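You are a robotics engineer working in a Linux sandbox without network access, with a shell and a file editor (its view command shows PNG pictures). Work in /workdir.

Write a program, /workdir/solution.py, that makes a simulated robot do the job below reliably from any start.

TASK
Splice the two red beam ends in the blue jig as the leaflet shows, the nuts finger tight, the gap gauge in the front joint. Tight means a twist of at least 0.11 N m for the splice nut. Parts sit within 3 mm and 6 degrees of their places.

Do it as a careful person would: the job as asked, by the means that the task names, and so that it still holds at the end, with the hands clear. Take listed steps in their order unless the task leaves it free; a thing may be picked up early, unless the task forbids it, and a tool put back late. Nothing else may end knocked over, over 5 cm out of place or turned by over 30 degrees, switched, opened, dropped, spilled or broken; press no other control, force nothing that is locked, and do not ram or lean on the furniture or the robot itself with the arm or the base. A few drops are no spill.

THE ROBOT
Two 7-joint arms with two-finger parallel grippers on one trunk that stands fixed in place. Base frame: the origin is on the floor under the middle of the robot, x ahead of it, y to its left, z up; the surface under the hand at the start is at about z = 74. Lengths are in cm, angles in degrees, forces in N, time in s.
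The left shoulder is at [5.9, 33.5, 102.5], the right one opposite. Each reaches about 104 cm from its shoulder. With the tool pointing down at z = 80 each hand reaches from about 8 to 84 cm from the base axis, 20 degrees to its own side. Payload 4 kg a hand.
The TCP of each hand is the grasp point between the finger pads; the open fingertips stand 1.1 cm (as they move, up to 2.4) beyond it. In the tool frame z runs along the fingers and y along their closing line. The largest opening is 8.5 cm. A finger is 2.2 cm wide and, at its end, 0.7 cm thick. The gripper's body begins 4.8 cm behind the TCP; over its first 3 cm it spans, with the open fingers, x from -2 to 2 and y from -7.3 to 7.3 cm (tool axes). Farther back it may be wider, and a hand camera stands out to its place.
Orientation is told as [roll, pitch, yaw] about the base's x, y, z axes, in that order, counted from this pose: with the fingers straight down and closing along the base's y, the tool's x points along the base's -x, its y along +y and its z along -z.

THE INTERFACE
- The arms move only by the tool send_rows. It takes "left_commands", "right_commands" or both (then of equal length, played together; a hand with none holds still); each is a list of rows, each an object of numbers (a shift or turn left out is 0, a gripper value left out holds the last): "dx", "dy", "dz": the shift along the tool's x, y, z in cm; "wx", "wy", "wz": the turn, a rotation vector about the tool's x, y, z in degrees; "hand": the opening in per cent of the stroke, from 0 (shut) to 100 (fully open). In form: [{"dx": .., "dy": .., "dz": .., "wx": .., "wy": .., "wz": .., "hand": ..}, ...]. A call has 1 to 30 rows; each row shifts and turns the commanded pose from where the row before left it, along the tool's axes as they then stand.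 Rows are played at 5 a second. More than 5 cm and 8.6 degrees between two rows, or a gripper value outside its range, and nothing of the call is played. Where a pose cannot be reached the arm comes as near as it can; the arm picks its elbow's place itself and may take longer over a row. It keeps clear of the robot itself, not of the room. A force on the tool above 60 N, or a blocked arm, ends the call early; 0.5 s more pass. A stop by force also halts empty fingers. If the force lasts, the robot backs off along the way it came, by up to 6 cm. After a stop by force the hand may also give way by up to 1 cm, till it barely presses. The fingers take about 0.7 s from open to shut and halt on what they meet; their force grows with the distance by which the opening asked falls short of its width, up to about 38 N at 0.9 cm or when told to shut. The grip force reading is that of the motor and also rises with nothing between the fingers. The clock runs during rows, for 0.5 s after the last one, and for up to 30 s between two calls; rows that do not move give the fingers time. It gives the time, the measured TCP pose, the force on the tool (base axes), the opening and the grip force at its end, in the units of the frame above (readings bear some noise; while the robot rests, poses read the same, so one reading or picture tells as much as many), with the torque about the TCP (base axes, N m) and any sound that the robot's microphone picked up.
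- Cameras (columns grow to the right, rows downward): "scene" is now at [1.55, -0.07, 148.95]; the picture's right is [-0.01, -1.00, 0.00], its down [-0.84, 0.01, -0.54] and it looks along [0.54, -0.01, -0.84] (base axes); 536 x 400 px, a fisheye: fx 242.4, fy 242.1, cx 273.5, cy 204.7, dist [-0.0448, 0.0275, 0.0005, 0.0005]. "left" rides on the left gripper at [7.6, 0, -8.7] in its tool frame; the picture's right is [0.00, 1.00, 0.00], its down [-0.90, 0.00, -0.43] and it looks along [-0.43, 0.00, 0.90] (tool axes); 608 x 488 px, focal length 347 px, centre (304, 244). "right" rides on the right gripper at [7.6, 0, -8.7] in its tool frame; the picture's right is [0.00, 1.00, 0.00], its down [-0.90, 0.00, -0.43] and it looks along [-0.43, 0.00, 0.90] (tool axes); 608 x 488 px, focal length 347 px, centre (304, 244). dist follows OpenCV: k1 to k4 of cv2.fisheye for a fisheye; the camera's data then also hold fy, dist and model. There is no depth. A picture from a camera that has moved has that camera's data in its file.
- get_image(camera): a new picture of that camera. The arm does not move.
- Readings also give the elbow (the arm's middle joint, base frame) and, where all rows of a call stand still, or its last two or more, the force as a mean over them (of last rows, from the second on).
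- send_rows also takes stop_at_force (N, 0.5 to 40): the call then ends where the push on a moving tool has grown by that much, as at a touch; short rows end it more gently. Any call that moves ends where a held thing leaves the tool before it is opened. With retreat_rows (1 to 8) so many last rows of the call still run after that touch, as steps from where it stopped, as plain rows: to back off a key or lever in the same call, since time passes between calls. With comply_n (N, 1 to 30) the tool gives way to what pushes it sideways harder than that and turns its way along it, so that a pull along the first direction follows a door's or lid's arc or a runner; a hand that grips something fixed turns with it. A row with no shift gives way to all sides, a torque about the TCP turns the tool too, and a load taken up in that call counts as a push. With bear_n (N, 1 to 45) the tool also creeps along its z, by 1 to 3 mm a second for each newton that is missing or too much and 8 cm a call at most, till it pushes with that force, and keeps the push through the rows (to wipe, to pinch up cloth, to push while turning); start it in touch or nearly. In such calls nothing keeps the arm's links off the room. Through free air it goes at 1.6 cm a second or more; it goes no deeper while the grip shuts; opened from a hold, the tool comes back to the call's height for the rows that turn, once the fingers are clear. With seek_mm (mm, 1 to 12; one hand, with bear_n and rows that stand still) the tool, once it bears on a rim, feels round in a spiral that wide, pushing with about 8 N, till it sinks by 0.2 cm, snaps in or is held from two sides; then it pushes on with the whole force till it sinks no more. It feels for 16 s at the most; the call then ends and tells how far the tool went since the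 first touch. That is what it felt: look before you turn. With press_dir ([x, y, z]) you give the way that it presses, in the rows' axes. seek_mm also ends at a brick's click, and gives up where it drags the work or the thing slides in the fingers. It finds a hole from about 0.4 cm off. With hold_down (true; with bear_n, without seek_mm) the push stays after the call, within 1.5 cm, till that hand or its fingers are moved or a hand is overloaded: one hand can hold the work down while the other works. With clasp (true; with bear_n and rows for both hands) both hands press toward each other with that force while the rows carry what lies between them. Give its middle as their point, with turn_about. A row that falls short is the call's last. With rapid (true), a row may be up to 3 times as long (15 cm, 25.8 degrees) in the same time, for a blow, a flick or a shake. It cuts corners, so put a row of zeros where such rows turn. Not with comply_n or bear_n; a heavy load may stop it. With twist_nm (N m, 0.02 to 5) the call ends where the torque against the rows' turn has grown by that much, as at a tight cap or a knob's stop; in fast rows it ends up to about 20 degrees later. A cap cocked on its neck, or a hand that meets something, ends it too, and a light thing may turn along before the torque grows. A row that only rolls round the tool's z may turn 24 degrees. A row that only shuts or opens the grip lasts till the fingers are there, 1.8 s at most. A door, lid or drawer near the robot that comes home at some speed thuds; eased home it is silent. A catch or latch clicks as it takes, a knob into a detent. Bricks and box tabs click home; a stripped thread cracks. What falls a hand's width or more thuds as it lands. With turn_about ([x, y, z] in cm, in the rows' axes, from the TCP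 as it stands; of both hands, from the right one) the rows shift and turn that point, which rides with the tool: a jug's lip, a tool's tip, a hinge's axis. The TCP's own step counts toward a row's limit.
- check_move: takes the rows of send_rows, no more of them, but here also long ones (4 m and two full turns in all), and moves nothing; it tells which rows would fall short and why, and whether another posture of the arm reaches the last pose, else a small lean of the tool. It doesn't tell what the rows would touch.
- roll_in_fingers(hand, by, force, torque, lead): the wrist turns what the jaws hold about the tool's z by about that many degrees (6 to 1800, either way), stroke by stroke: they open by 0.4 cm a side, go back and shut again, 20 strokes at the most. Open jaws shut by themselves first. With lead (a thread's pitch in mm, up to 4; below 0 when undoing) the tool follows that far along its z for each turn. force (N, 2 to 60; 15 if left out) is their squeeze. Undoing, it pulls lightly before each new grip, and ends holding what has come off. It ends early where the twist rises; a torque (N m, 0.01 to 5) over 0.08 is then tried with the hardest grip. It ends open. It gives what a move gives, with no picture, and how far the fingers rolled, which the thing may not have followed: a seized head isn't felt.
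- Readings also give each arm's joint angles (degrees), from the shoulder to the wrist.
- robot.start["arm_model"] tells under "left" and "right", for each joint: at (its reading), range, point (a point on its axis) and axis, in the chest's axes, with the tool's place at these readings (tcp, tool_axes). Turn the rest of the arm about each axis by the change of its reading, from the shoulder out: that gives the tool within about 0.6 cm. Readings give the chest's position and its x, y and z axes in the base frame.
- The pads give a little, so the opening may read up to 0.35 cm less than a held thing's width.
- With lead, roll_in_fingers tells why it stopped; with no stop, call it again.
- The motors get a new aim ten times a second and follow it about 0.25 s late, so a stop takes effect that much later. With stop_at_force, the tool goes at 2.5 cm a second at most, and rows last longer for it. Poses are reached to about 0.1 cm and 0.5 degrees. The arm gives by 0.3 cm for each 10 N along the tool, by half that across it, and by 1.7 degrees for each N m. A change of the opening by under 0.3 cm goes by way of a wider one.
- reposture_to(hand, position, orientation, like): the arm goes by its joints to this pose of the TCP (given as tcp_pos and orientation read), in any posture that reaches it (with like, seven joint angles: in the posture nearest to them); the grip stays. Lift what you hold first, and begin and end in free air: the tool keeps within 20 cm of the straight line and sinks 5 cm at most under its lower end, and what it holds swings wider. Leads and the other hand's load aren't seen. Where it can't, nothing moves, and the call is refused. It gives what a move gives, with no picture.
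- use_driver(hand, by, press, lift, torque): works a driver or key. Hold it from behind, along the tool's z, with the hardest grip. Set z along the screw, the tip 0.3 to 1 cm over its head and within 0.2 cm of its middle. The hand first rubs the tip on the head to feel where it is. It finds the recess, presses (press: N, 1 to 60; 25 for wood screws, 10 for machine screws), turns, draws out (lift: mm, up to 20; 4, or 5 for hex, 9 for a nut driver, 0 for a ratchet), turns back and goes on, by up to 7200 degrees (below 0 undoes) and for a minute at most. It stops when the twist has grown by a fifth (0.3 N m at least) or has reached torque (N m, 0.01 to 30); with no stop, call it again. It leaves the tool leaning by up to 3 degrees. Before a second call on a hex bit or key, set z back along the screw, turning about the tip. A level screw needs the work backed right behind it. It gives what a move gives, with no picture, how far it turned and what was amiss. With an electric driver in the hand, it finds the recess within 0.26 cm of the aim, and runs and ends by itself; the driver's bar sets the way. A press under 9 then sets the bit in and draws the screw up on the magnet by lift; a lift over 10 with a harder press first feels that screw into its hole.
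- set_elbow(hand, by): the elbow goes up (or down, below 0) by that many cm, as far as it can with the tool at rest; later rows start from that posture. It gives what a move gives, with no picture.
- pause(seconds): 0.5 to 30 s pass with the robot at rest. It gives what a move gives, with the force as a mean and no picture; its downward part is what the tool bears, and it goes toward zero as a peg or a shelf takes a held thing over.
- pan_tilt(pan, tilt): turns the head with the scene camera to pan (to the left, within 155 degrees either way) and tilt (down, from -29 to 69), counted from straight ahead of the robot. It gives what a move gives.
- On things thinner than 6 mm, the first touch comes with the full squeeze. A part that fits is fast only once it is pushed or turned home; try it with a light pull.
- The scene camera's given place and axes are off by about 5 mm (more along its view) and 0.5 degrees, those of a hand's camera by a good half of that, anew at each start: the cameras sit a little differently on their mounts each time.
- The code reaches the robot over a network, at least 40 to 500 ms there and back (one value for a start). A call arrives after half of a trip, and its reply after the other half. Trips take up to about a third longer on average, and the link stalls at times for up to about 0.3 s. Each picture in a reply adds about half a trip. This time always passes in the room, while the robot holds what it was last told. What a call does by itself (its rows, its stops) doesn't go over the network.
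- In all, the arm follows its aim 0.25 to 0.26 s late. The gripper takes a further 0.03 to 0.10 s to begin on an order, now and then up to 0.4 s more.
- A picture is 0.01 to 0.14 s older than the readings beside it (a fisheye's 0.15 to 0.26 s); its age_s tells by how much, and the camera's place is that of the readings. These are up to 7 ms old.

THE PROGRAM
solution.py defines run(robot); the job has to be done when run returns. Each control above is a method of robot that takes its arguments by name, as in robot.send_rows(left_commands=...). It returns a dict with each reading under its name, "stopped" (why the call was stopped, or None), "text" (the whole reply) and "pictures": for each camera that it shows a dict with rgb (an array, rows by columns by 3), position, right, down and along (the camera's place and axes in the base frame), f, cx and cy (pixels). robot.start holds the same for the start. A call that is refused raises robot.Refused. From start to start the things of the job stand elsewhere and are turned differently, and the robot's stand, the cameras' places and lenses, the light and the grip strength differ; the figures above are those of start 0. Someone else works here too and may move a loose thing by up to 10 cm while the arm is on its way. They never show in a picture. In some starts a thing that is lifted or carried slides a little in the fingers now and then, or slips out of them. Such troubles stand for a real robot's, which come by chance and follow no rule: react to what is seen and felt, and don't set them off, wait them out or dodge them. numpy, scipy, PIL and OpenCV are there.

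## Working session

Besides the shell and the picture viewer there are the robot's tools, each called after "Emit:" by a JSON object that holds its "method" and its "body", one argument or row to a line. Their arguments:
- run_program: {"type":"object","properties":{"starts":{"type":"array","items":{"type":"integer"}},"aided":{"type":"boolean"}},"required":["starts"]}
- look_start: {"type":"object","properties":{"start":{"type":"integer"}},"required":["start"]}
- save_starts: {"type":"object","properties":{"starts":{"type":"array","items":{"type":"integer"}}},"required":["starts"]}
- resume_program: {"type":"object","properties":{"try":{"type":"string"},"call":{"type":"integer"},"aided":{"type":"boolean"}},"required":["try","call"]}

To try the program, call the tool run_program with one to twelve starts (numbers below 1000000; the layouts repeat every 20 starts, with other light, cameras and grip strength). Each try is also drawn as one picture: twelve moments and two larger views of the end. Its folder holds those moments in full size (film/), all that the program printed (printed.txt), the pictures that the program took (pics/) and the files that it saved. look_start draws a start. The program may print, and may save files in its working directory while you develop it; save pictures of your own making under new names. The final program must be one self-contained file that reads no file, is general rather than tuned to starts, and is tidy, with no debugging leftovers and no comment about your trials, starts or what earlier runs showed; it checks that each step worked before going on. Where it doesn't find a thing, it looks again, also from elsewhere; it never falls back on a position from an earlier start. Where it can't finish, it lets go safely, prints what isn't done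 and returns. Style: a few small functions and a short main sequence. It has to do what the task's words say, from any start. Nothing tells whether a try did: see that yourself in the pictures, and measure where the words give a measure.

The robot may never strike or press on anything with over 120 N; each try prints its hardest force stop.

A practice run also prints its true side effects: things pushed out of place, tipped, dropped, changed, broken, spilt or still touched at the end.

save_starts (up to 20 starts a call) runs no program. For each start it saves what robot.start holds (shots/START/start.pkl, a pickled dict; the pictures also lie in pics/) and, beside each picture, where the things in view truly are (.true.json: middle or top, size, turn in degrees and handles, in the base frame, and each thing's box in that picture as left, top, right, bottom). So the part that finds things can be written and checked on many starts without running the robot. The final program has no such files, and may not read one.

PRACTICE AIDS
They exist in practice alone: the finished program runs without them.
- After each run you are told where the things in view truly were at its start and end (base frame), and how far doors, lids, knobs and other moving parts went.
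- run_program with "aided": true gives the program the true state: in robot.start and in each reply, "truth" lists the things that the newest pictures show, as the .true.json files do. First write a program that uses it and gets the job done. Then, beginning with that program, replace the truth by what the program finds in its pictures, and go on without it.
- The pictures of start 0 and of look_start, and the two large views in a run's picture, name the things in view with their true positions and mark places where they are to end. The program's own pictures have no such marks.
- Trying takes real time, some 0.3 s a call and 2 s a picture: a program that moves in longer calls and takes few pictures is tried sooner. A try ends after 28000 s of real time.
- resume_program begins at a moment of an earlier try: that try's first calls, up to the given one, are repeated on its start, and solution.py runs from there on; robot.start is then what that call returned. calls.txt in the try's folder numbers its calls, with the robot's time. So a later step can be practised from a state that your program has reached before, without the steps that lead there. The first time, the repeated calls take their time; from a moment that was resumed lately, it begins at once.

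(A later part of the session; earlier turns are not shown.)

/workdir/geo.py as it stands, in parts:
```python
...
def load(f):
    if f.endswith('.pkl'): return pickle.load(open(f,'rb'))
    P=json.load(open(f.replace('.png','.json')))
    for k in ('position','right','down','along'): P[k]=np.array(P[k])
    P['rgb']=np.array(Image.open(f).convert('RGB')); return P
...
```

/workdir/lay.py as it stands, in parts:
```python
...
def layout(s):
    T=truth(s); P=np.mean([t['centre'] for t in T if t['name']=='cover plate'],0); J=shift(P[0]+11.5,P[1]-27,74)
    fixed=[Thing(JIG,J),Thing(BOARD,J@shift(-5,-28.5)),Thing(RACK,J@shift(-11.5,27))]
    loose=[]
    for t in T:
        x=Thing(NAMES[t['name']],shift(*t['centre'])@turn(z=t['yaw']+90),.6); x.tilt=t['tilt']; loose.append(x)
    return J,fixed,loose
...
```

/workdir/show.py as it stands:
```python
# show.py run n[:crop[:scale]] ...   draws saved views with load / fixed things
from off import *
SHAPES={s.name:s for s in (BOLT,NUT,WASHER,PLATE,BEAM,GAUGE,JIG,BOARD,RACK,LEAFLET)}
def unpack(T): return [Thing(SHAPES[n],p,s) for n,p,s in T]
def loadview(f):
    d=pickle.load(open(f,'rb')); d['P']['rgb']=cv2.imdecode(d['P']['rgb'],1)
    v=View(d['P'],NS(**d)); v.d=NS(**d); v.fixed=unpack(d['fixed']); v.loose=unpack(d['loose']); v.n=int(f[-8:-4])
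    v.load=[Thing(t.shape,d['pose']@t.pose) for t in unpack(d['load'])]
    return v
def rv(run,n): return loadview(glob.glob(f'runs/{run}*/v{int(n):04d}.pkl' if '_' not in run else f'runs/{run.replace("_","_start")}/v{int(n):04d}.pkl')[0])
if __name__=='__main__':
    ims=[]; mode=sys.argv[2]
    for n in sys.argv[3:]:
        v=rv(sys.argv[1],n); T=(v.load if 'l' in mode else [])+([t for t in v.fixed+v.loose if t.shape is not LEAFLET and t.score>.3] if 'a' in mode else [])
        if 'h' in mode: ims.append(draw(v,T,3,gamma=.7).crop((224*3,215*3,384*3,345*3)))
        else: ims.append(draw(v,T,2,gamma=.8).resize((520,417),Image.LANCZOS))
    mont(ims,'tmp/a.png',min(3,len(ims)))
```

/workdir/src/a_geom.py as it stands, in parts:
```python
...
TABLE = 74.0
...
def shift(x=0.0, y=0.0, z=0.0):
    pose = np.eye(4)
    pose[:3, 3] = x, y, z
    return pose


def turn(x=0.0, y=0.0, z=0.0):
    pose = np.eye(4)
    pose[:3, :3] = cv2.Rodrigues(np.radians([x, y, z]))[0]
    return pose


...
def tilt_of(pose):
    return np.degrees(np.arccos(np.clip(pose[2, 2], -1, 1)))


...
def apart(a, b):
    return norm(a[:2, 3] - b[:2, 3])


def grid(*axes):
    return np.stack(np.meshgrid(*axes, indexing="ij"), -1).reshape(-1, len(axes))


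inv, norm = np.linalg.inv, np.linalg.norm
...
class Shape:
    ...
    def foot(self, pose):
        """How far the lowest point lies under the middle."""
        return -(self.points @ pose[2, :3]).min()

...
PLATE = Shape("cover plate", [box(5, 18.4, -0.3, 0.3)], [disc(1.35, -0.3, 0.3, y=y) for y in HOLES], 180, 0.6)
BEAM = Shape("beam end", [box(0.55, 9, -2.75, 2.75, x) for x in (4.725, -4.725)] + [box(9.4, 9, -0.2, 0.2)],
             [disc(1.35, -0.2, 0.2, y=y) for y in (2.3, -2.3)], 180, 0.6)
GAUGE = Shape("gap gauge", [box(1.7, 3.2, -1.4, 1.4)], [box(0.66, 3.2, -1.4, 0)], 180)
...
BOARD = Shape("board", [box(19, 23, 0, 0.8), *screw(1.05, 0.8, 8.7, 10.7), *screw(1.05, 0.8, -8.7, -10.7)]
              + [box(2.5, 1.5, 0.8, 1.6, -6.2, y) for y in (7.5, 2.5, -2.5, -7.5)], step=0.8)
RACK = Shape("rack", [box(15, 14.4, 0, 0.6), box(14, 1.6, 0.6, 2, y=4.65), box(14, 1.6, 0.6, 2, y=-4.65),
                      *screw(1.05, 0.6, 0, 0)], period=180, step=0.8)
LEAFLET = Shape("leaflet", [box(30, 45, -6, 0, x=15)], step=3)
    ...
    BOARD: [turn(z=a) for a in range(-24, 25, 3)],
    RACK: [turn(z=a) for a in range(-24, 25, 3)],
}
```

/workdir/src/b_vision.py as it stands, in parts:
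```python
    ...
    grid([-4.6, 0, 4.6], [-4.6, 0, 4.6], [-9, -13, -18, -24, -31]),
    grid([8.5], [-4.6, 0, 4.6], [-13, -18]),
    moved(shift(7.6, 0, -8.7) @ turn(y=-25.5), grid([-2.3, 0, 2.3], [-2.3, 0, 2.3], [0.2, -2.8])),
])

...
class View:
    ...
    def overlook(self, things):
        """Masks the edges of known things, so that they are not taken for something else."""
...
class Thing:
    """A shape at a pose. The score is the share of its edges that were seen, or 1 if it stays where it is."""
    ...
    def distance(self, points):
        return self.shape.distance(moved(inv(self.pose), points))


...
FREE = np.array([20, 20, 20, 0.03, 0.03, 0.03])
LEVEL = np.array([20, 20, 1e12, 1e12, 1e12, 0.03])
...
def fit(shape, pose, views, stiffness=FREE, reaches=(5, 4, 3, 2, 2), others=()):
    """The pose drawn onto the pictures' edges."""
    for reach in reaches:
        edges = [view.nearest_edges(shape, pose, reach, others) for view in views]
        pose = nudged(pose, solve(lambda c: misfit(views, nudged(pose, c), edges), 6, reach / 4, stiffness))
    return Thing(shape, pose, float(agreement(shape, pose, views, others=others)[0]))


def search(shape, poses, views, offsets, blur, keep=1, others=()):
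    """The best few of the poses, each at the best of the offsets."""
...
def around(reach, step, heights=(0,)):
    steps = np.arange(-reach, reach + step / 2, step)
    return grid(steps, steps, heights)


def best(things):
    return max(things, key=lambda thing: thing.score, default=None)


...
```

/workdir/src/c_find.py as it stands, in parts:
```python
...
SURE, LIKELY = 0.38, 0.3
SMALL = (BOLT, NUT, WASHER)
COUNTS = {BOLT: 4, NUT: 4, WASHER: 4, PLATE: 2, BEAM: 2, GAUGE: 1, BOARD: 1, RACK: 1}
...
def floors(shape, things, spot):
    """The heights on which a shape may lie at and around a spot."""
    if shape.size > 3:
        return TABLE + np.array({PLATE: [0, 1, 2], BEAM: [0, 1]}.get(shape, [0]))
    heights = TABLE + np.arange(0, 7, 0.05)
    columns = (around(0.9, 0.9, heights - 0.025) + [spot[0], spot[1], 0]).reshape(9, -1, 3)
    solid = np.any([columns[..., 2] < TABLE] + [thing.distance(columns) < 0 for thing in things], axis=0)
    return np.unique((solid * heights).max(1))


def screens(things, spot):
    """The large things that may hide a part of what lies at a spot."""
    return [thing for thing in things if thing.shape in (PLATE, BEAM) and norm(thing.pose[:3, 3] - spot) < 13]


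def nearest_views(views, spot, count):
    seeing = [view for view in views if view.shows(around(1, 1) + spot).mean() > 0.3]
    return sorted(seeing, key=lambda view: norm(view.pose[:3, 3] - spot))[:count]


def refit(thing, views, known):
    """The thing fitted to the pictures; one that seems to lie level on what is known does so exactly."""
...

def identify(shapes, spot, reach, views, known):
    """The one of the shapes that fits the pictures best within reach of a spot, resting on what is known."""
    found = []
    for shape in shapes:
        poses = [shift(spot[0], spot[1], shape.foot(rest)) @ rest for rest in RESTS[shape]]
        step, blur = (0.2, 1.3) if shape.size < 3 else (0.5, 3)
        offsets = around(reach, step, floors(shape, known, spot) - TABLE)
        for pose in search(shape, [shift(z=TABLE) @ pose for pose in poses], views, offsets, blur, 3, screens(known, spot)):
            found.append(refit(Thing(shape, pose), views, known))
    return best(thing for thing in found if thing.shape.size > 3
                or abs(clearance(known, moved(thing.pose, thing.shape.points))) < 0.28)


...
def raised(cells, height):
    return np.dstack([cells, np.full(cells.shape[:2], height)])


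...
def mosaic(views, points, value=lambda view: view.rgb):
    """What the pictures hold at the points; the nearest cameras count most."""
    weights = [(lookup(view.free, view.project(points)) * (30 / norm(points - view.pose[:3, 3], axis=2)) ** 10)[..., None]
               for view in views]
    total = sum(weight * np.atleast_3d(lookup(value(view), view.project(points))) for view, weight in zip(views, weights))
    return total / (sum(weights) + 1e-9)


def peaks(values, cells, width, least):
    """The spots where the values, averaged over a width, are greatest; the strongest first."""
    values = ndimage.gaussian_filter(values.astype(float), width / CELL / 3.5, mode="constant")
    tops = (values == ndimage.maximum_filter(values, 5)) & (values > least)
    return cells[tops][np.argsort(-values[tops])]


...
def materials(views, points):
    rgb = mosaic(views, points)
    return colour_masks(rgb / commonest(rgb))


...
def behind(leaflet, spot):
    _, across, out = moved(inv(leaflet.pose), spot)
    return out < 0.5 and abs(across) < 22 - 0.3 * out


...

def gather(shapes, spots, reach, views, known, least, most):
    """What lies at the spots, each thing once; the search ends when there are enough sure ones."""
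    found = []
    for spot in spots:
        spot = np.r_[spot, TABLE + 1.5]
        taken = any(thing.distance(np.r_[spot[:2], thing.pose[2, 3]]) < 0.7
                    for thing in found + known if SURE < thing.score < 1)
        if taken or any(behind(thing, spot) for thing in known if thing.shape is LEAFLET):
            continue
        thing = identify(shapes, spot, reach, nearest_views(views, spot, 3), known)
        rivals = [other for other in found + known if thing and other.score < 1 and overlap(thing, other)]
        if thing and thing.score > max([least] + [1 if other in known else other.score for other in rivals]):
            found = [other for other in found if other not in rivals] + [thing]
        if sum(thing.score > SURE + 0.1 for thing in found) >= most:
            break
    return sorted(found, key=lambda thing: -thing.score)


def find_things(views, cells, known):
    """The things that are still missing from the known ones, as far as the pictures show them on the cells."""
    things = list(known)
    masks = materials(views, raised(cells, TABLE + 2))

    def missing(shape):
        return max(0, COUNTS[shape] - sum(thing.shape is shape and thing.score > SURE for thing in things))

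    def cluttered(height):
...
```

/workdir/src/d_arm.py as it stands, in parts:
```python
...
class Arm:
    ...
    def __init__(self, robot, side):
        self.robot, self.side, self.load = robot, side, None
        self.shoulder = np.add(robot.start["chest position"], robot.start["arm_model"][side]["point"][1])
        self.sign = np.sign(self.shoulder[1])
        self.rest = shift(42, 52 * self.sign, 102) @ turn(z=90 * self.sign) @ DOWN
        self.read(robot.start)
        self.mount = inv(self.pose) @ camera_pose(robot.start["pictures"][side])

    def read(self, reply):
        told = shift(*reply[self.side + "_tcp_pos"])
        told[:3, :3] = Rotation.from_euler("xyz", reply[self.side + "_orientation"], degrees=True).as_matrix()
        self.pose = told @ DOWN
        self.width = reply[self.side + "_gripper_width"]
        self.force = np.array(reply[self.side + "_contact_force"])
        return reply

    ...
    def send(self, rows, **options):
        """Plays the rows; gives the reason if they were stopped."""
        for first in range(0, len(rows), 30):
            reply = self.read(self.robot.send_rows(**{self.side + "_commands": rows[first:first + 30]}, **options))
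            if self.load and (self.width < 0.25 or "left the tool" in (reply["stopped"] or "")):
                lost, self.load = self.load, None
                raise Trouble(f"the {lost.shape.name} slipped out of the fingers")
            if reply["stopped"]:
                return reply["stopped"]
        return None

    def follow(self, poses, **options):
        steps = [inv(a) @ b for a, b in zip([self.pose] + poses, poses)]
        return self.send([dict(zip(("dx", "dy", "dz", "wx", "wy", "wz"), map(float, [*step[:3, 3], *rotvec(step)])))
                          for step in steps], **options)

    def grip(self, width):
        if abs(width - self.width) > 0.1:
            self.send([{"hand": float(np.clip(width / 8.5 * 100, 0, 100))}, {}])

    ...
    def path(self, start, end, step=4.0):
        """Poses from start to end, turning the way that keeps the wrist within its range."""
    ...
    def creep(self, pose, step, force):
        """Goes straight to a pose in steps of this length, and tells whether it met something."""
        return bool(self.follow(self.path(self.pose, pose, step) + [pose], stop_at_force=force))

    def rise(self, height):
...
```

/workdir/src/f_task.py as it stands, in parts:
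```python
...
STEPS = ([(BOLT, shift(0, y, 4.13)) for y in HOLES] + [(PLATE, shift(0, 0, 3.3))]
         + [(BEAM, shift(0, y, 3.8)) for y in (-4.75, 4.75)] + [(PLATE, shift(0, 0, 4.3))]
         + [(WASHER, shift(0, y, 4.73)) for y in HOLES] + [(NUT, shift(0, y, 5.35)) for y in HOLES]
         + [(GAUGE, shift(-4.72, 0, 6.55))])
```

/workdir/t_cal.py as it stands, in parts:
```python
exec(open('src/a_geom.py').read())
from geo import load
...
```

View /workdir/tmp/a.png

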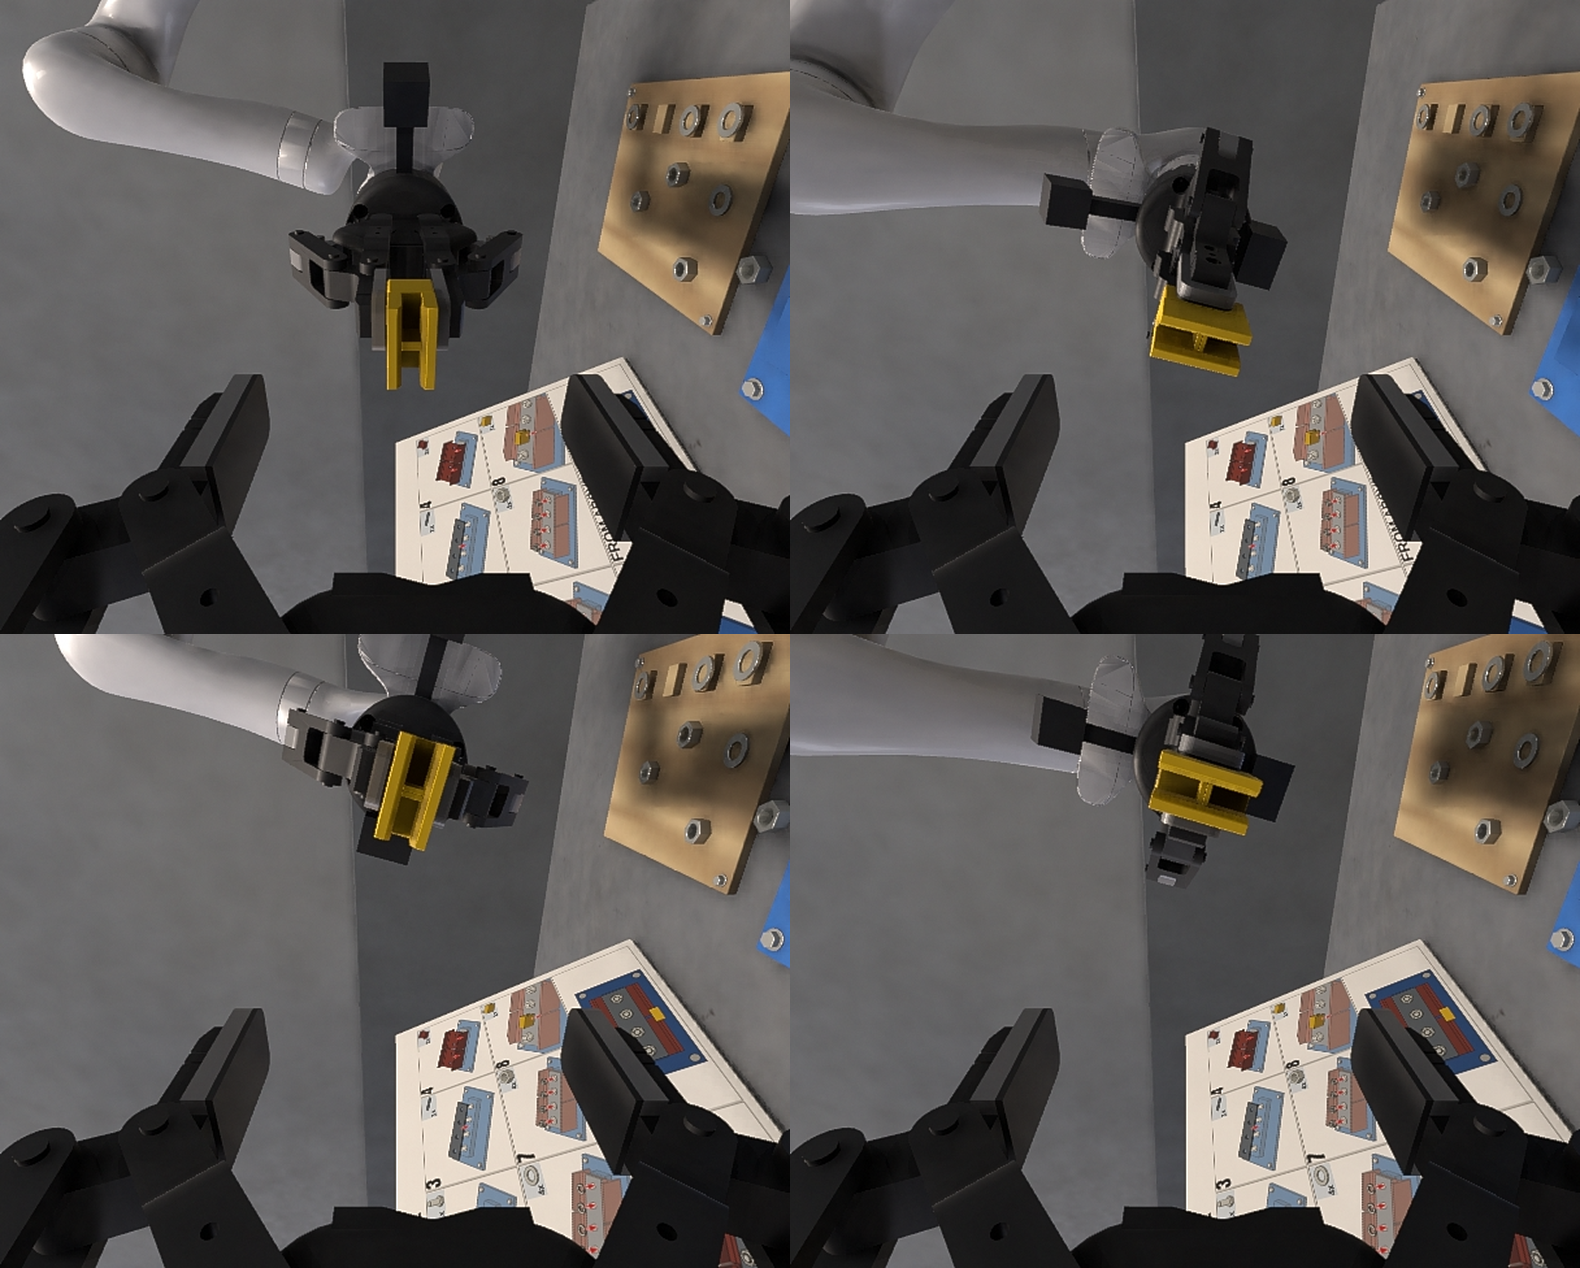

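```bash
cd /workdir && sed -i "s/    for t in T:$/    for t in [t for t in T if t['name'] in NAMES]:/" lay.py && export OMP_NUM_THREADS=1 OPENBLAS_NUM_THREADS=1; python lay.py
```

```text
(no output)
```

View /workdir/tmp/a.png

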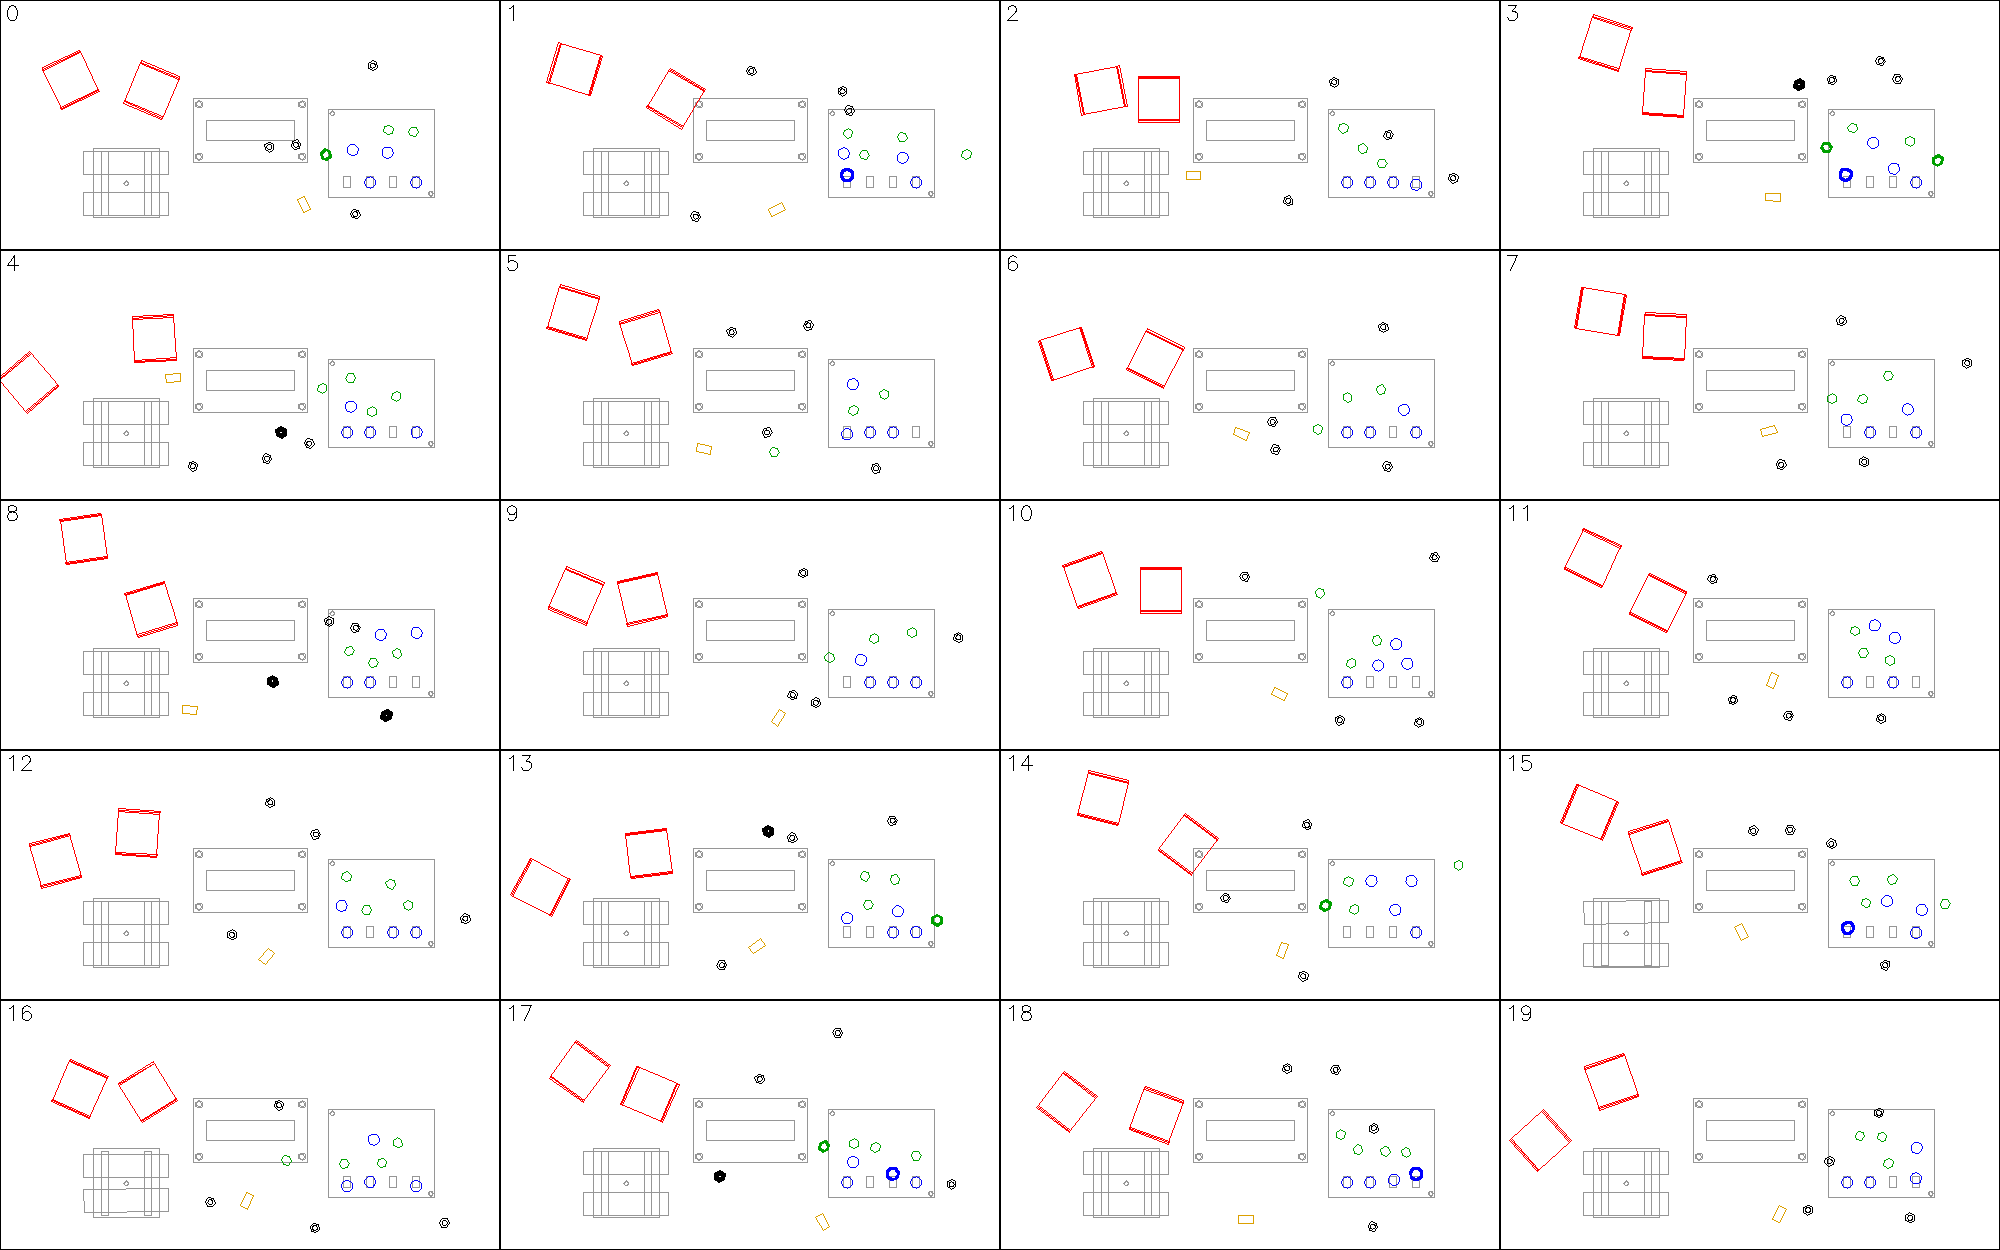

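```bash
cd /workdir && cat > t12.py <<'E'
from show import *
# in-hand truth over time: report jumps
for R in sorted(glob.glob(f'runs/{sys.argv[1]}*')):
    prev=None; print(R)
    for f in sorted(glob.glob(R+'/v*.pkl')):
        d=pickle.load(open(f,'rb'))
        if d['load']:
            t=unpack(d['load'])[0]; pose=d['pose']@t.pose
            T=[x for x in d['truth'] if t.shape.name in x['name'] and norm(pose[:3,3]-x['centre'])<3]
            if T:
                e=(T[0]['centre']-pose[:3,3])@d['pose'][:3,:3]
                if norm(e)>.28 or T[0]['tilt']>2: print('  ',f[-8:-4],t.shape.name,e,T[0]['tilt'],'%.0f'%tilt_of(pose),'first' if not prev else '',d['width'])
            else: print('  ',f[-8:-4],t.shape.name,'no truth')
        prev=d['load']
E
export OMP_NUM_THREADS=1; python t12.py 011; grep -h "TROUBLE" runs/011*/log.txt | grep -v "no way" | cut -c1-120
```

```text
runs/011_start0
   0317 beam end [-0.13  0.12  0.27] 4 0 first 0.67
   0563 washer [ 0.28 -0.   -0.09] 1 0  2.37
runs/011_start17
   0371 beam end [ 0.02 -0.02  0.78] 1 0 first 0.6
   0550 washer [ 0.31 -0.01 -0.44] 9 0  2.3
   0864 nut [-0.08  0.04  0.16] 178 0 first 1.89
   0892 nut [0.09 0.04 0.04] 180 0 first 1.88
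   0899 nut [0.14 0.01 0.17] 179 0  1.88
runs/011_start2
   0349 beam end [-0.06 -0.11  0.34] 3 0 first 0.64
   0382 beam end [0.01 0.04 0.23] 3 0 first 0.63
   0571 washer [-0.16 -0.05  0.29] 1 0  2.36
   0616 washer [ 0.37  0.01 -0.47] 3 0  2.41
runs/011_start4
   0338 beam end [-0.01 -0.02  0.31] 1 0 first 0.54
   0606 washer [ 0.33 -0.   -0.38] 3 0  2.35
[343 501s] TROUBLE the beam end is no longer there [66.86 37.12 84.51]
[511 855s] TROUBLE the fingers missed the washer [ 48.08 -22.33  77.44]
[613 1035s] TROUBLE the washer slipped out of the fingers [50.1  -4.63 87.63]
[799 1677s] TROUBLE the nut slipped out of the fingers [54.83 -2.48 85.22]
[855 2087s] TROUBLE the gap gauge does not go into its place [55.26  4.62 85.39]
[151 224s] TROUBLE the bolt slipped out of the fingers [ 36.38 -22.87  82.54]
[496 754s] TROUBLE the fingers missed the washer [ 44.44 -31.71  77.45]
[526 798s] TROUBLE the fingers missed the washer [ 44.29 -31.75  77.42]
```

```bash
cd /workdir && grep -l "slipped" runs/011*/log.txt; for r in runs/011_start*; do grep -B5 "slipped" $r/log.txt | sed 's/  */ /g' | cut -c1-170; done; grep -A30 "seek_mm" runs/011_start*/replies.txt | grep -i "stopped\|went\|felt\|sank" | cut -c1-220 | head -20
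```

```text
runs/011_start17/log.txt
runs/011_start4/log.txt
[600 1013s] FOUND washer [41.31 0.08 74.12] -91.25 0.00 0.67 fit ('right', -20, 0, 0)
[603 1018s] last look [ 0. -0.02 -0. ] -1.81 0.60
[610 1030s] down True [-0.07 -0.01 -0.09] [0.1 0. 0.01]
[611 1031s] gripped 2.35 [-0.4 -0.9 2.2]
[613 1035s] stopped: stopped in row 8 (right hand): the held thing left the tool; the commanded pose is now the measured one
[613 1035s] TROUBLE the washer slipped out of the fingers [50.1 -4.63 87.63]
--
[790 1655s] FOUND nut [ 49.42 -36.06 75.3 ] 31.34 0.00 0.53 fit ('right', -25, 0, 0)
[793 1663s] last look [-0. 0.01 -0. ] -0.31 0.51
[796 1670s] down False [ 0.01 -0.01 0.01] [-0.1 0.2 0.19]
[797 1671s] gripped 1.92 [ 0.4 -0.5 -0.4]
[799 1677s] stopped: stopped in row 15 (right hand): the held thing left the tool; the commanded pose is now the measured one
[799 1677s] TROUBLE the nut slipped out of the fingers [54.83 -2.48 85.22]
[139 205s] FOUND bolt [ 36.39 -22.83 75.88] 20.29 0.00 0.47 fit ('right', -28, 0, 0)
[142 211s] last look [ 0.03 0.03 -0. ] 1.94 0.38
[149 221s] down False [ 0.02 -0.1 -0.01] [-0. 0.3 0.24]
[150 223s] gripped 1.17 [ 0.1 -0.3 0.3]
[151 224s] stopped: stopped in row 5 (right hand): the held thing left the tool; the commanded pose is now the measured one
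[151 224s] TROUBLE the bolt slipped out of the fingers [ 36.38 -22.87 82.54]
runs/011_start0/replies.txt-the right tool went since the first touch: [-0.13, -0.07, 0.02]
runs/011_start0/replies.txt-stopped in row 3 (right hand): it sank and bears again, or is held from two sides; the commanded pose is now the measured one
runs/011_start17/replies.txt-the right tool went since the first touch: [-0.01, -0.3, -1.39]
runs/011_start17/replies.txt-stopped in row 3 (right hand): it sank and bears again, or is held from two sides; the commanded pose is now the measured one
runs/011_start17/replies.txt-the right tool went since the first touch: [-0.03, -0.07, -0.01]
runs/011_start2/replies.txt-the right tool went since the first touch: [-0.13, -0.04, -0.61]
runs/011_start2/replies.txt-stopped in row 3 (right hand): it sank and bears again, or is held from two sides; the commanded pose is now the measured one
runs/011_start2/replies.txt-the right tool went since the first touch: [-0.22, -0.16, 0.05]
runs/011_start2/replies.txt-stopped in row 3 (right hand): it sank and bears again, or is held from two sides; the commanded pose is now the measured one
runs/011_start2/replies.txt-the right tool went since the first touch: [-0.01, -0.42, -0.99]
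runs/011_start2/replies.txt-stopped in row 3 (right hand): it sank and bears again, or is held from two sides; the commanded pose is now the measured one
runs/011_start2/replies.txt-the left tool went since the first touch: [-0.08, 0.06, -0.06]
runs/011_start2/replies.txt-stopped in row 3 (left hand): it sank and bears again, or is held from two sides; the commanded pose is now the measured one
runs/011_start2/replies.txt-the left tool went since the first touch: [-0.02, -0.07, -0.09]
runs/011_start2/replies.txt-the left tool went since the first touch: [0.02, 0.17, -0.65]
runs/011_start2/replies.txt-stopped in row 3 (left hand): it sank and bears again, or is held from two sides; the commanded pose is now the measured one
runs/011_start4/replies.txt-the right tool went since the first touch: [0.02, -0.25, -0.85]
runs/011_start4/replies.txt-stopped in row 3 (right hand): it sank and bears again, or is held from two sides; the commanded pose is now the measured one
```

```bash
cd /workdir && for r in runs/011_start{0,4,17}; do echo $r; grep -B1 -A1 " roll " $r/log.txt | grep -v "^--\|  stopped" | sed "s/  */ /g; s/'head pan, tilt: [^']*', //; s/the twist at the wrist rose to the torque asked for/TIGHT/; s/fingers rolled//; s/ [0-9]*s\]/]/" | cut -c1-120; done; f=$(grep -l "shut on nothing" runs/011*/replies.txt); grep -B48 "shut on nothing" $f | grep "##\|right_\|roll\|stop" | grep -v elbow
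```

```text
runs/011_start0
[601] touch [0. 0.01 1.06] [-0.21 -0.13 -0.2 ] [-1.6 -0.1 -1.3]
[602] roll [': 970.0', 'strokes: 6'] [-0.07 -0.04 0.62]
[603] roll [': 900.0', 'strokes: 6'] [-0.04 0.04 0.33]
[604] roll [': 296.0', 'strokes: 4', 'stopped: TIGHT'] [-0.04 0.06 0.17]
[611] placed [0.01 0.02 0.07] [ -0.04 0.63 -13.87] 0.42
[637] touch [ 0.02 -0.03 1.09] [-0.12 -0.05 0. ] [ 0.2 -1.3 0.2]
[638] roll [': 980.0', 'strokes: 6'] [ 0.07 -0.02 0.75]
[639] roll [': 900.0', 'strokes: 6'] [-0.07 0.02 0.38]
[640] roll [': 271.0', 'strokes: 4', 'stopped: TIGHT'] [-0.04 0.05 0.33]
[647] placed [ 0.04 0.01 -0.08] [ -0.17 -2.33 -13.78] 0.40
runs/011_start4
runs/011_start17
[735] touch [0. 0.03 1.05] [-0.01 -0.09 0.15] [ 0.4 0.9 -0.5]
[736] roll [': 980.0', 'strokes: 6'] [-0.04 -0.19 0.61]
[737] roll [': 900.0', 'strokes: 6'] [ 0.05 -0.04 0.41]
[738] roll [': 271.0', 'strokes: 4', 'stopped: TIGHT'] [ 0.08 -0.08 0.33]
[745] placed [0.01 0.04 0.05] [ -0.43 -0.2 -14.23] 0.43
[771] touch [0.03 0.04 1.06] [ 0.19 -0.1 0.05] [ 0.1 -0.8 1. ]
[772] roll [': 990.0', 'strokes: 6'] [ 0.02 -0.11 0.7 ]
[773] roll [': 900.0', 'strokes: 6'] [ 0.11 -0.1 0.46]
[774] roll [': 119.0', 'strokes: 2', 'stopped: the grip shut on nothing'] [-0.05 -0.13 0.76]
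[781] placed [ 0.1 -0.02 0.06] [-2.82 -8.69 13.39] 0.30
[904] touch [-0.06 -0.07 1.1 ] [1. 0.2 0.7]
[905] roll [': 820.0', 'strokes: 6'] [-0.04 -0.09 0.7 ]
[906] roll [': 900.0', 'strokes: 6'] [-0.04 -0.02 0.27]
[907] roll [': 450.0', 'strokes: 5', 'stopped: TIGHT'] [ 0.06 -0.06 0.16]
[914] placed [-0.03 -0.01 -0.14] [ 0.01 -1.58 -13.12] 0.43
right_tcp_pos: [55.05, 2.43, 82.08]
right_orientation: [0.1, -0.8, 28.6]
right_contact_force: [-0.6, 0.2, -0.3]
right_mean force: [-0.15, -0.32, 0.04]
right_wrist_torque: [-0.03, -0.01, 0.03]
right_gripper_width: 2.91
right_gripper_force: 0.2
right_joint angles: [53.0, 54.8, 36.6, 69.7, -32.6, 64.6, -166.4]
fingers rolled: 900.0
## 774 roll_in_fingers {'hand': 'right', 'by': 1800, 'force': 15, 'torque': 0.16, 'lead': 1.75}
right_tcp_pos: [54.89, 2.4, 82.38]
right_orientation: [-1.0, -0.1, 130.8]
right_contact_force: [-0.6, 0.1, 0.3]
right_mean force: [-0.37, -0.26, 1.71]
right_wrist_torque: [0.02, 0.01, -0.02]
right_gripper_width: 0.0
right_gripper_force: 24.5
right_joint angles: [42.0, 51.0, 12.7, 69.6, -11.7, 59.6, -77.3]
fingers rolled: 119.0
stopped: the grip shut on nothing
```

```bash
cd /workdir && cat > t13.py <<'E'
from show import *
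cv2.setNumThreads(1)
from collections import defaultdict
res=defaultdict(list)
for R in sorted(glob.glob(f'runs/{sys.argv[1]}*')):
    for i in range(1,18):
        try: S=pickle.load(open(f'{R}/state{i}.pkl','rb'))
        except: break
        F=unpack(S['fixed']); t=F[-1]
        fs=[f for f in sorted(glob.glob(R+'/v*.pkl')) if int(f[-8:-4])<=S['n']][-2:]; V=[loadview(f) for f in fs]
        oth=[x for x in F[:-1] if apart(x.pose,t.pose)<10]
        a=fit(t.shape,t.pose,V,others=oth); b=fit(t.shape,t.pose,V,LEVEL,others=oth)
        T=[x for x in V[-1].d.truth if t.shape.name in x['name'] and norm(t.pose[:3,3]-x['centre'])<.6]
        e=(T[0]['centre']-t.pose[:3,3]) if T else np.full(3,np.nan)
        row=[*e,*(a.pose-t.pose)[:3,3],tilt_of(a.pose),a.score,b.score]
        res[t.shape.name].append(row)
        if t.shape in (BEAM,GAUGE): print(R[-3:],t.shape.name,e,T and T[0]['yaw'],(b.pose-t.pose)[:3,3])
        if i<17:
            sh,seat=STEPS[i]; seat=S['jig']@seat; oth=[x for x in F if apart(x.pose,seat)<10]
            a=fit(sh,seat,V,others=oth); b=fit(sh,seat,V,LEVEL,others=oth)
            res['NO '+sh.name].append([0,0,0,*(a.pose-seat)[:3,3],tilt_of(a.pose),a.score,b.score])
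for k,v in sorted(res.items()): print(k,len(v),'\n  ',np.nanmin(v,0),'\n  ',np.nanmax(v,0))
E
export OMP_NUM_THREADS=1; python t13.py 011
```

```text
rt0 beam end [-0.17  0.01  0.  ] 90.0 [-0.15 -0.05 -0.  ]
rt0 beam end [ 0.04 -0.09  0.  ] -90.0 [ 0.03 -0.14 -0.  ]
t17 beam end [ 0.06 -0.06  0.  ] 90.0 [ 0.06 -0.05 -0.  ]
t17 beam end [0.06 0.04 0.  ] 90.0 [ 0.05  0.01 -0.  ]
rt2 beam end [ 0.11 -0.02  0.  ] 90.0 [ 0.09 -0.06  0.  ]
rt2 beam end [-0.1  -0.02  0.  ] -90.0 [-0.11 -0.04  0.  ]
rt2 gap gauge [ 0.02  0.02 -0.05] 94.0 [-0.   -0.01 -0.  ]
rt4 beam end [-0.08  0.03  0.  ] 90.0 [-0.04 -0.03 -0.  ]
rt4 beam end [ 0.12 -0.07  0.  ] 90.0 [ 0.08 -0.09 -0.  ]
NO beam end 8 
   [ 0.    0.    0.   -0.09 -0.27 -0.44  1.34  0.09  0.08] 
   [0.   0.   0.   0.08 0.01 0.07 6.07 0.18 0.24]
NO bolt 12 
   [ 0.    0.    0.   -0.1  -0.06 -0.53  2.68  0.11  0.11] 
   [ 0.    0.    0.    0.17  0.41  0.2  15.58  0.16  0.15]
NO cover plate 8 
   [ 0.    0.    0.   -0.09 -0.23 -0.39  1.46  0.13  0.09] 
   [ 0.    0.    0.    0.32  0.03  0.15 18.51  0.35  0.31]
NO gap gauge 1 
   [ 0.    0.    0.   -0.02  0.06  0.16  8.76  0.03  0.  ] 
   [ 0.    0.    0.   -0.02  0.06  0.16  8.76  0.03  0.  ]
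NO nut 12 
   [ 0.    0.    0.   -0.09 -0.17 -0.25  3.86  0.06  0.05] 
   [ 0.    0.    0.    0.23  0.17  0.2  22.19  0.23  0.19]
NO washer 16 
   [ 0.    0.    0.   -0.09 -0.32 -0.32  5.85  0.12  0.05] 
   [ 0.    0.    0.    0.12  0.5   0.96 24.32  0.28  0.23]
beam end 8 
   [-0.17 -0.09  0.   -0.14 -0.13 -0.05  0.11  0.54  0.54] 
   [ 0.12  0.04  0.    0.08  0.02 -0.    0.33  0.56  0.55]
bolt 16 
   [-0.08 -0.12 -0.03 -0.12 -0.07 -0.14  0.24  0.44  0.44] 
   [ 0.06  0.14 -0.03  0.08  0.15  0.04  1.11  0.53  0.53]
cover plate 8 
   [-0.1  -0.17  0.   -0.07 -0.18 -0.06  0.22  0.54  0.53] 
   [ 0.06 -0.01  0.    0.12 -0.01  0.02  0.63  0.6   0.58]
gap gauge 1 
   [ 0.02  0.02 -0.05 -0.01  0.   -0.08  0.3   0.63  0.61] 
   [ 0.02  0.02 -0.05 -0.01  0.   -0.08  0.3   0.63  0.61]
nut 9 
   [-0.06 -0.12 -0.05 -0.03 -0.09 -0.19  0.57  0.31  0.32] 
   [0.06 0.04 0.05 0.11 0.1  0.05 6.95 0.48 0.44]
washer 16 
   [-0.17 -0.22 -0.03 -0.17 -0.24 -0.07  0.66  0.43  0.42] 
   [ 0.12  0.14 -0.03  0.12  0.14  0.03  4.03  0.59  0.58]
```

```bash
cd /workdir && mkdir -p old && cp -r src old/src1 && python - <<'E'
import re
def sub(f,a,b):
    s=open(f).read(); assert s.count(a)==1,(f,a,s.count(a)); open(f,'w').write(s.replace(a,b))
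A,B,C,D,E_='src/a_geom.py','src/b_vision.py','src/c_find.py','src/d_arm.py','src/e_bench.py'
sub(A,'''    grid([8.5], [-4.6, 0, 4.6], [-13, -18]),
''','''    grid([8.5], [-4.6, 0, 4.6], [-13, -18]),
    grid([-6.2], [-1.6, 1.6], [-8, -12]),
''')
sub(A,'''    RACK: [turn(z=a) for a in range(-24, 25, 3)],
}
''','''    RACK: [turn(z=a) for a in range(-24, 25, 3)],
}
ASKEW = [turn(z=a) @ turn(x=b) @ turn(y=c) for a, b, c in grid(range(0, 180, 6), [*range(-40, 41, 10), 90], range(0, 180, 15))]
''')
sub(C,'''    if shape.size > 3:
        return TABLE + np.array({PLATE: [0, 1, 2], BEAM: [0, 1]}.get(shape, [0]))
    heights = TABLE + np.arange(0, 7, 0.05)
    columns = (around(0.9, 0.9, heights - 0.025) + [spot[0], spot[1], 0]).reshape(9, -1, 3)
    solid = np.any([columns[..., 2] < TABLE] + [thing.distance(columns) < 0 for thing in things], axis=0)
    return np.unique((solid * heights).max(1))
''','''    if shape in (BOARD, RACK):
        return np.array([TABLE])
    heights = TABLE + np.arange(0, 7, 0.05)
    columns = (around(0.9 if shape.size < 3 else 5.4, 0.9, heights - 0.025) + [*spot[:2], 0]).reshape(-1, len(heights), 3)
    near = [thing for thing in things if thing.shape is not LEAFLET and thing.distance(spot) < 9]
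    solid = np.any([columns[..., 2] < TABLE] + [thing.distance(columns) < 0 for thing in near], axis=0)
    return np.union1d((solid * heights).max(1), [TABLE, TABLE + 2] if shape is PLATE else [])
''')
sub(C,'''def identify(shapes, spot, reach, views, known):''','''def identify_askew(shapes, spot, reach, views, known):
    """The large part that fits the pictures best within reach of a spot, however it has fallen."""
    found = []
    for shape in shapes:
        poses = [shift(spot[0], spot[1], TABLE + shape.foot(rest)) @ rest for rest in ASKEW]
        for pose in search(shape, poses, views, around(reach, 0.8, range(7)), 5, 24):
            found.append(fit(shape, pose, views, FREE, (12, 10, 8, 6, 5, 4, 3), screens(known, spot)))
    return refit(best(found), views, known)


def identify(shapes, spot, reach, views, known):''')
sub(C,'def gather(shapes, spots, reach, views, known, least, most):','def gather(finder, shapes, spots, reach, views, known, least, most):')
sub(C,'''        if taken or any(behind(thing, spot) for thing in known if thing.shape is LEAFLET):
            continue
        thing = identify(shapes, spot, reach, nearest_views(views, spot, 3), known)
''','''        near = nearest_views(views, spot, 3)
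        if taken or not near or any(behind(thing, spot) for thing in known if thing.shape is LEAFLET):
            continue
        thing = finder(shapes, spot, reach, near, known)
''')
s=open(C).read(); s=s[:s.index('def find_things')]+'''def find_things(views, cells, known, doubted):
    """The things on the cells that the known ones lack; of a doubted shape, one more is looked for."""
    things = list(known)
    masks = materials(views, raised(cells, TABLE + 2))

    def missing(shape):
        return max(COUNTS[shape] - sum(thing.shape is shape and thing.score > SURE for thing in things),
                   shape is doubted and shape in SMALL)

    def cluttered(height, width=1.6, least=0.09):
        for view in views:
            view.overlook(things)
        return peaks(mosaic(views, raised(cells, TABLE + height), clutter)[..., 0], cells, width, least)

    def between_plates():
        plates = [thing.pose[:2, 3] for thing in things if thing.shape is PLATE]
        return [(a + b) / 2 for a, b in zip(plates, plates[1:])]

    for finder, shape, spots, reach, least in (
            (identify, BOARD, lambda: peaks(masks[BOARD], cells, 22, 0.5)[:1], 2.5, 0.25),
            (identify, BEAM, lambda: peaks(masks[BEAM], cells, 10, 0.4), 2.5, SURE),
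            (identify_askew, BEAM, lambda: peaks(masks[BEAM], cells, 10, 0.4), 3.2, SURE),
            (identify, GAUGE, lambda: peaks(masks[GAUGE], cells, 3, 0.3), 1.4, LIKELY),
            (identify, PLATE, lambda: sorted(cluttered(2.3), key=lambda spot: -spot[1]), 1, 0.45),
            (identify_askew, PLATE, lambda: cluttered(2.3, 14, 0.01)[:2], 5.6, SURE),
            (identify, RACK, between_plates, 3, 0.25)):
        if missing(shape):
            found = gather(finder, [shape], spots(), reach, views, things, least, missing(shape))[:missing(shape)]
            things += [Thing(shape, thing.pose) if shape in (BOARD, RACK) else thing for thing in found]
    for least in (SURE, 0.2):
        shapes = [shape for shape in SMALL if missing(shape)]
        if shapes:
            things += gather(identify, shapes, cluttered(1.3), 1.4, views, things, least, sum(map(missing, shapes)))
    return things[len(known):]
'''; open(C,'w').write(s)

sub(D,'self.robot, self.side, self.load = robot, side, None','self.robot, self.side, self.load, self.asked = robot, side, None, 8.5')
sub(D,'(self.width < 0.25 or','(self.width < self.asked + 0.15 or')
sub(D,'''        if abs(width - self.width) > 0.1:
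''','''        self.asked = width
        if abs(width - self.width) > 0.1:
''')
sub(D,'''        """Goes straight to a pose in steps of this length, and tells whether it met something."""
        return bool(self.follow(self.path(self.pose, pose, step) + [pose], stop_at_force=force))
''','''        """Goes straight to a pose in steps of this length, and tells whether it was stopped twice at one place."""
        stops = []
        while self.follow(self.path(self.pose, pose, step) + [pose], stop_at_force=force):
            if len(stops) > 3 or stops and norm(self.pose[:3, 3] - stops[-1]) < 0.15:
                return True
            stops.append(self.pose[:3, 3])
        return False
''')
E
grep -c "down True" runs/011*/log.txt; grep -h -B2 "down True" runs/011*/log.txt | grep "FOUND\|down" | paste - - | grep -v washer | sed 's/  */ /g' | cut -c1-200; grep -h "down\|touch" runs/013*/log.txt | head -30 | cut -c1-150
```

```text
runs/011_start0/log.txt:2
runs/011_start17/log.txt:5
runs/011_start2/log.txt:1
runs/011_start4/log.txt:3Traceback (most recent call last):
  File "<stdin>", line 5, in <module>
  File "<stdin>", line 3, in sub
AssertionError: ('src/a_geom.py', '    grid([8.5], [-4.6, 0, 4.6], [-13, -18]),\n', 0)
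```

```bash
cd /workdir && tail -8 src/a_geom.py; diff -r src old/src1 && echo same; ls -la src; head -c 1500 runs/013_start4/log.txt
```

```text
    + [turn(z=a) @ turn(x=90) for a in range(0, 180, 15)],
    WASHER: [turn()] + [turn(z=a) @ turn(x=27) for a in range(0, 360, 30)],
    GAUGE: [turn(z=a) @ rest for rest in (turn(), turn(y=90), turn(x=90)) for a in range(0, 360, 10)][18:],
    PLATE: [turn(z=a) @ shift(y=y) for y in HOLES for a in range(0, 180, 4)],
    BEAM: [turn(z=a) for a in range(0, 180, 5)],
    BOARD: [turn(z=a) for a in range(-24, 25, 3)],
    RACK: [turn(z=a) for a in range(-24, 25, 3)],
}
same
total 68
drwxr-xr-x 2 agent agent  4096 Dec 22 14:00 .
drwxr-xr-x 9 agent agent  4096 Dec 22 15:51 ..
-rw-r--r-- 1 agent agent  7456 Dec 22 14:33 a_geom.py
-rw-r--r-- 1 agent agent 10454 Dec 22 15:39 b_vision.py
-rw-r--r-- 1 agent agent 10399 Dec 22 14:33 c_find.py
-rw-r--r-- 1 agent agent  6873 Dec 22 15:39 d_arm.py
-rw-r--r-- 1 agent agent  5047 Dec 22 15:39 e_bench.py
-rw-r--r-- 1 agent agent 11761 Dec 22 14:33 f_task.py
[9 24s]   stopped: stopped in row 2 (right hand): the force on the tool passed its limit at 60 N (the readings are from after the stop); the commanded pose is now the measured one
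[10 25s]   stopped: stopped in row 1 (right hand): the held thing left the tool; the commanded pose is now the measured one
[10 25s] hard z -0.05 0.21 f 0.60 0.60 1.70 w 0.00 24.40 None
[19 33s] soft z -0.06 0.03 f 0.50 0.50 4.50 w 2.28 10.20 (np.float64(2.33), 1, 2.28)
[27 42s]   stopped: stopped in row 2 (right hand): the held thing left the tool; the commanded pose is now the measured one
[29 43s] press z -0.06 0.05 f 1.20 1.80 8.10 w 2.31 34.50 (np.float64(2.6), 0, 0.03)
[39 53s] pressoft z -0.06 0.02 f -0.20 3.40 4.50 w 2.28 10.20 (np.float64(2.3), 0, 2.28)
[48 62s] bear z -0.04 0.02 f 1.00 1.00 5.80 w 2.31 32.30 (np.float64(2.35), 0, 2.31)
[55 72s]   stopped: stopped in row 1 (right hand): the held thing left the tool; the commanded pose is now the measured one
[55 72s] hard z -0.05 0.23 f -0.60 -0.60 6.60 w 0.01 24.40 None
[64 81s] soft z 0.11 0.23 f 1.00 1.00 2.50 w 1.99 0.00 (np.float64(2.97), 0, 1.99)
[74 90s] press z -0.03 0.01 f 0.20 3.80 7.10 w 2.39 34.80 (np.float64(2.32), 0, 2.39)
[84 100s] pressoft z -0.04 0.00 f -0.50 2.70 5.70 w 2.41 13.00 (np.float64(2.3), 0, 2.41)
[91 109s]   stopped: stopped in row 2 (right hand): the held thing left the tool; the commanded pose is now the measured one
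[93 110s] bear z -0.04 0.04 f 0.30 0.30 5.10 w 2.32 35.00 (np.float64(2.63), 0, 0.0)
[102 119s
```

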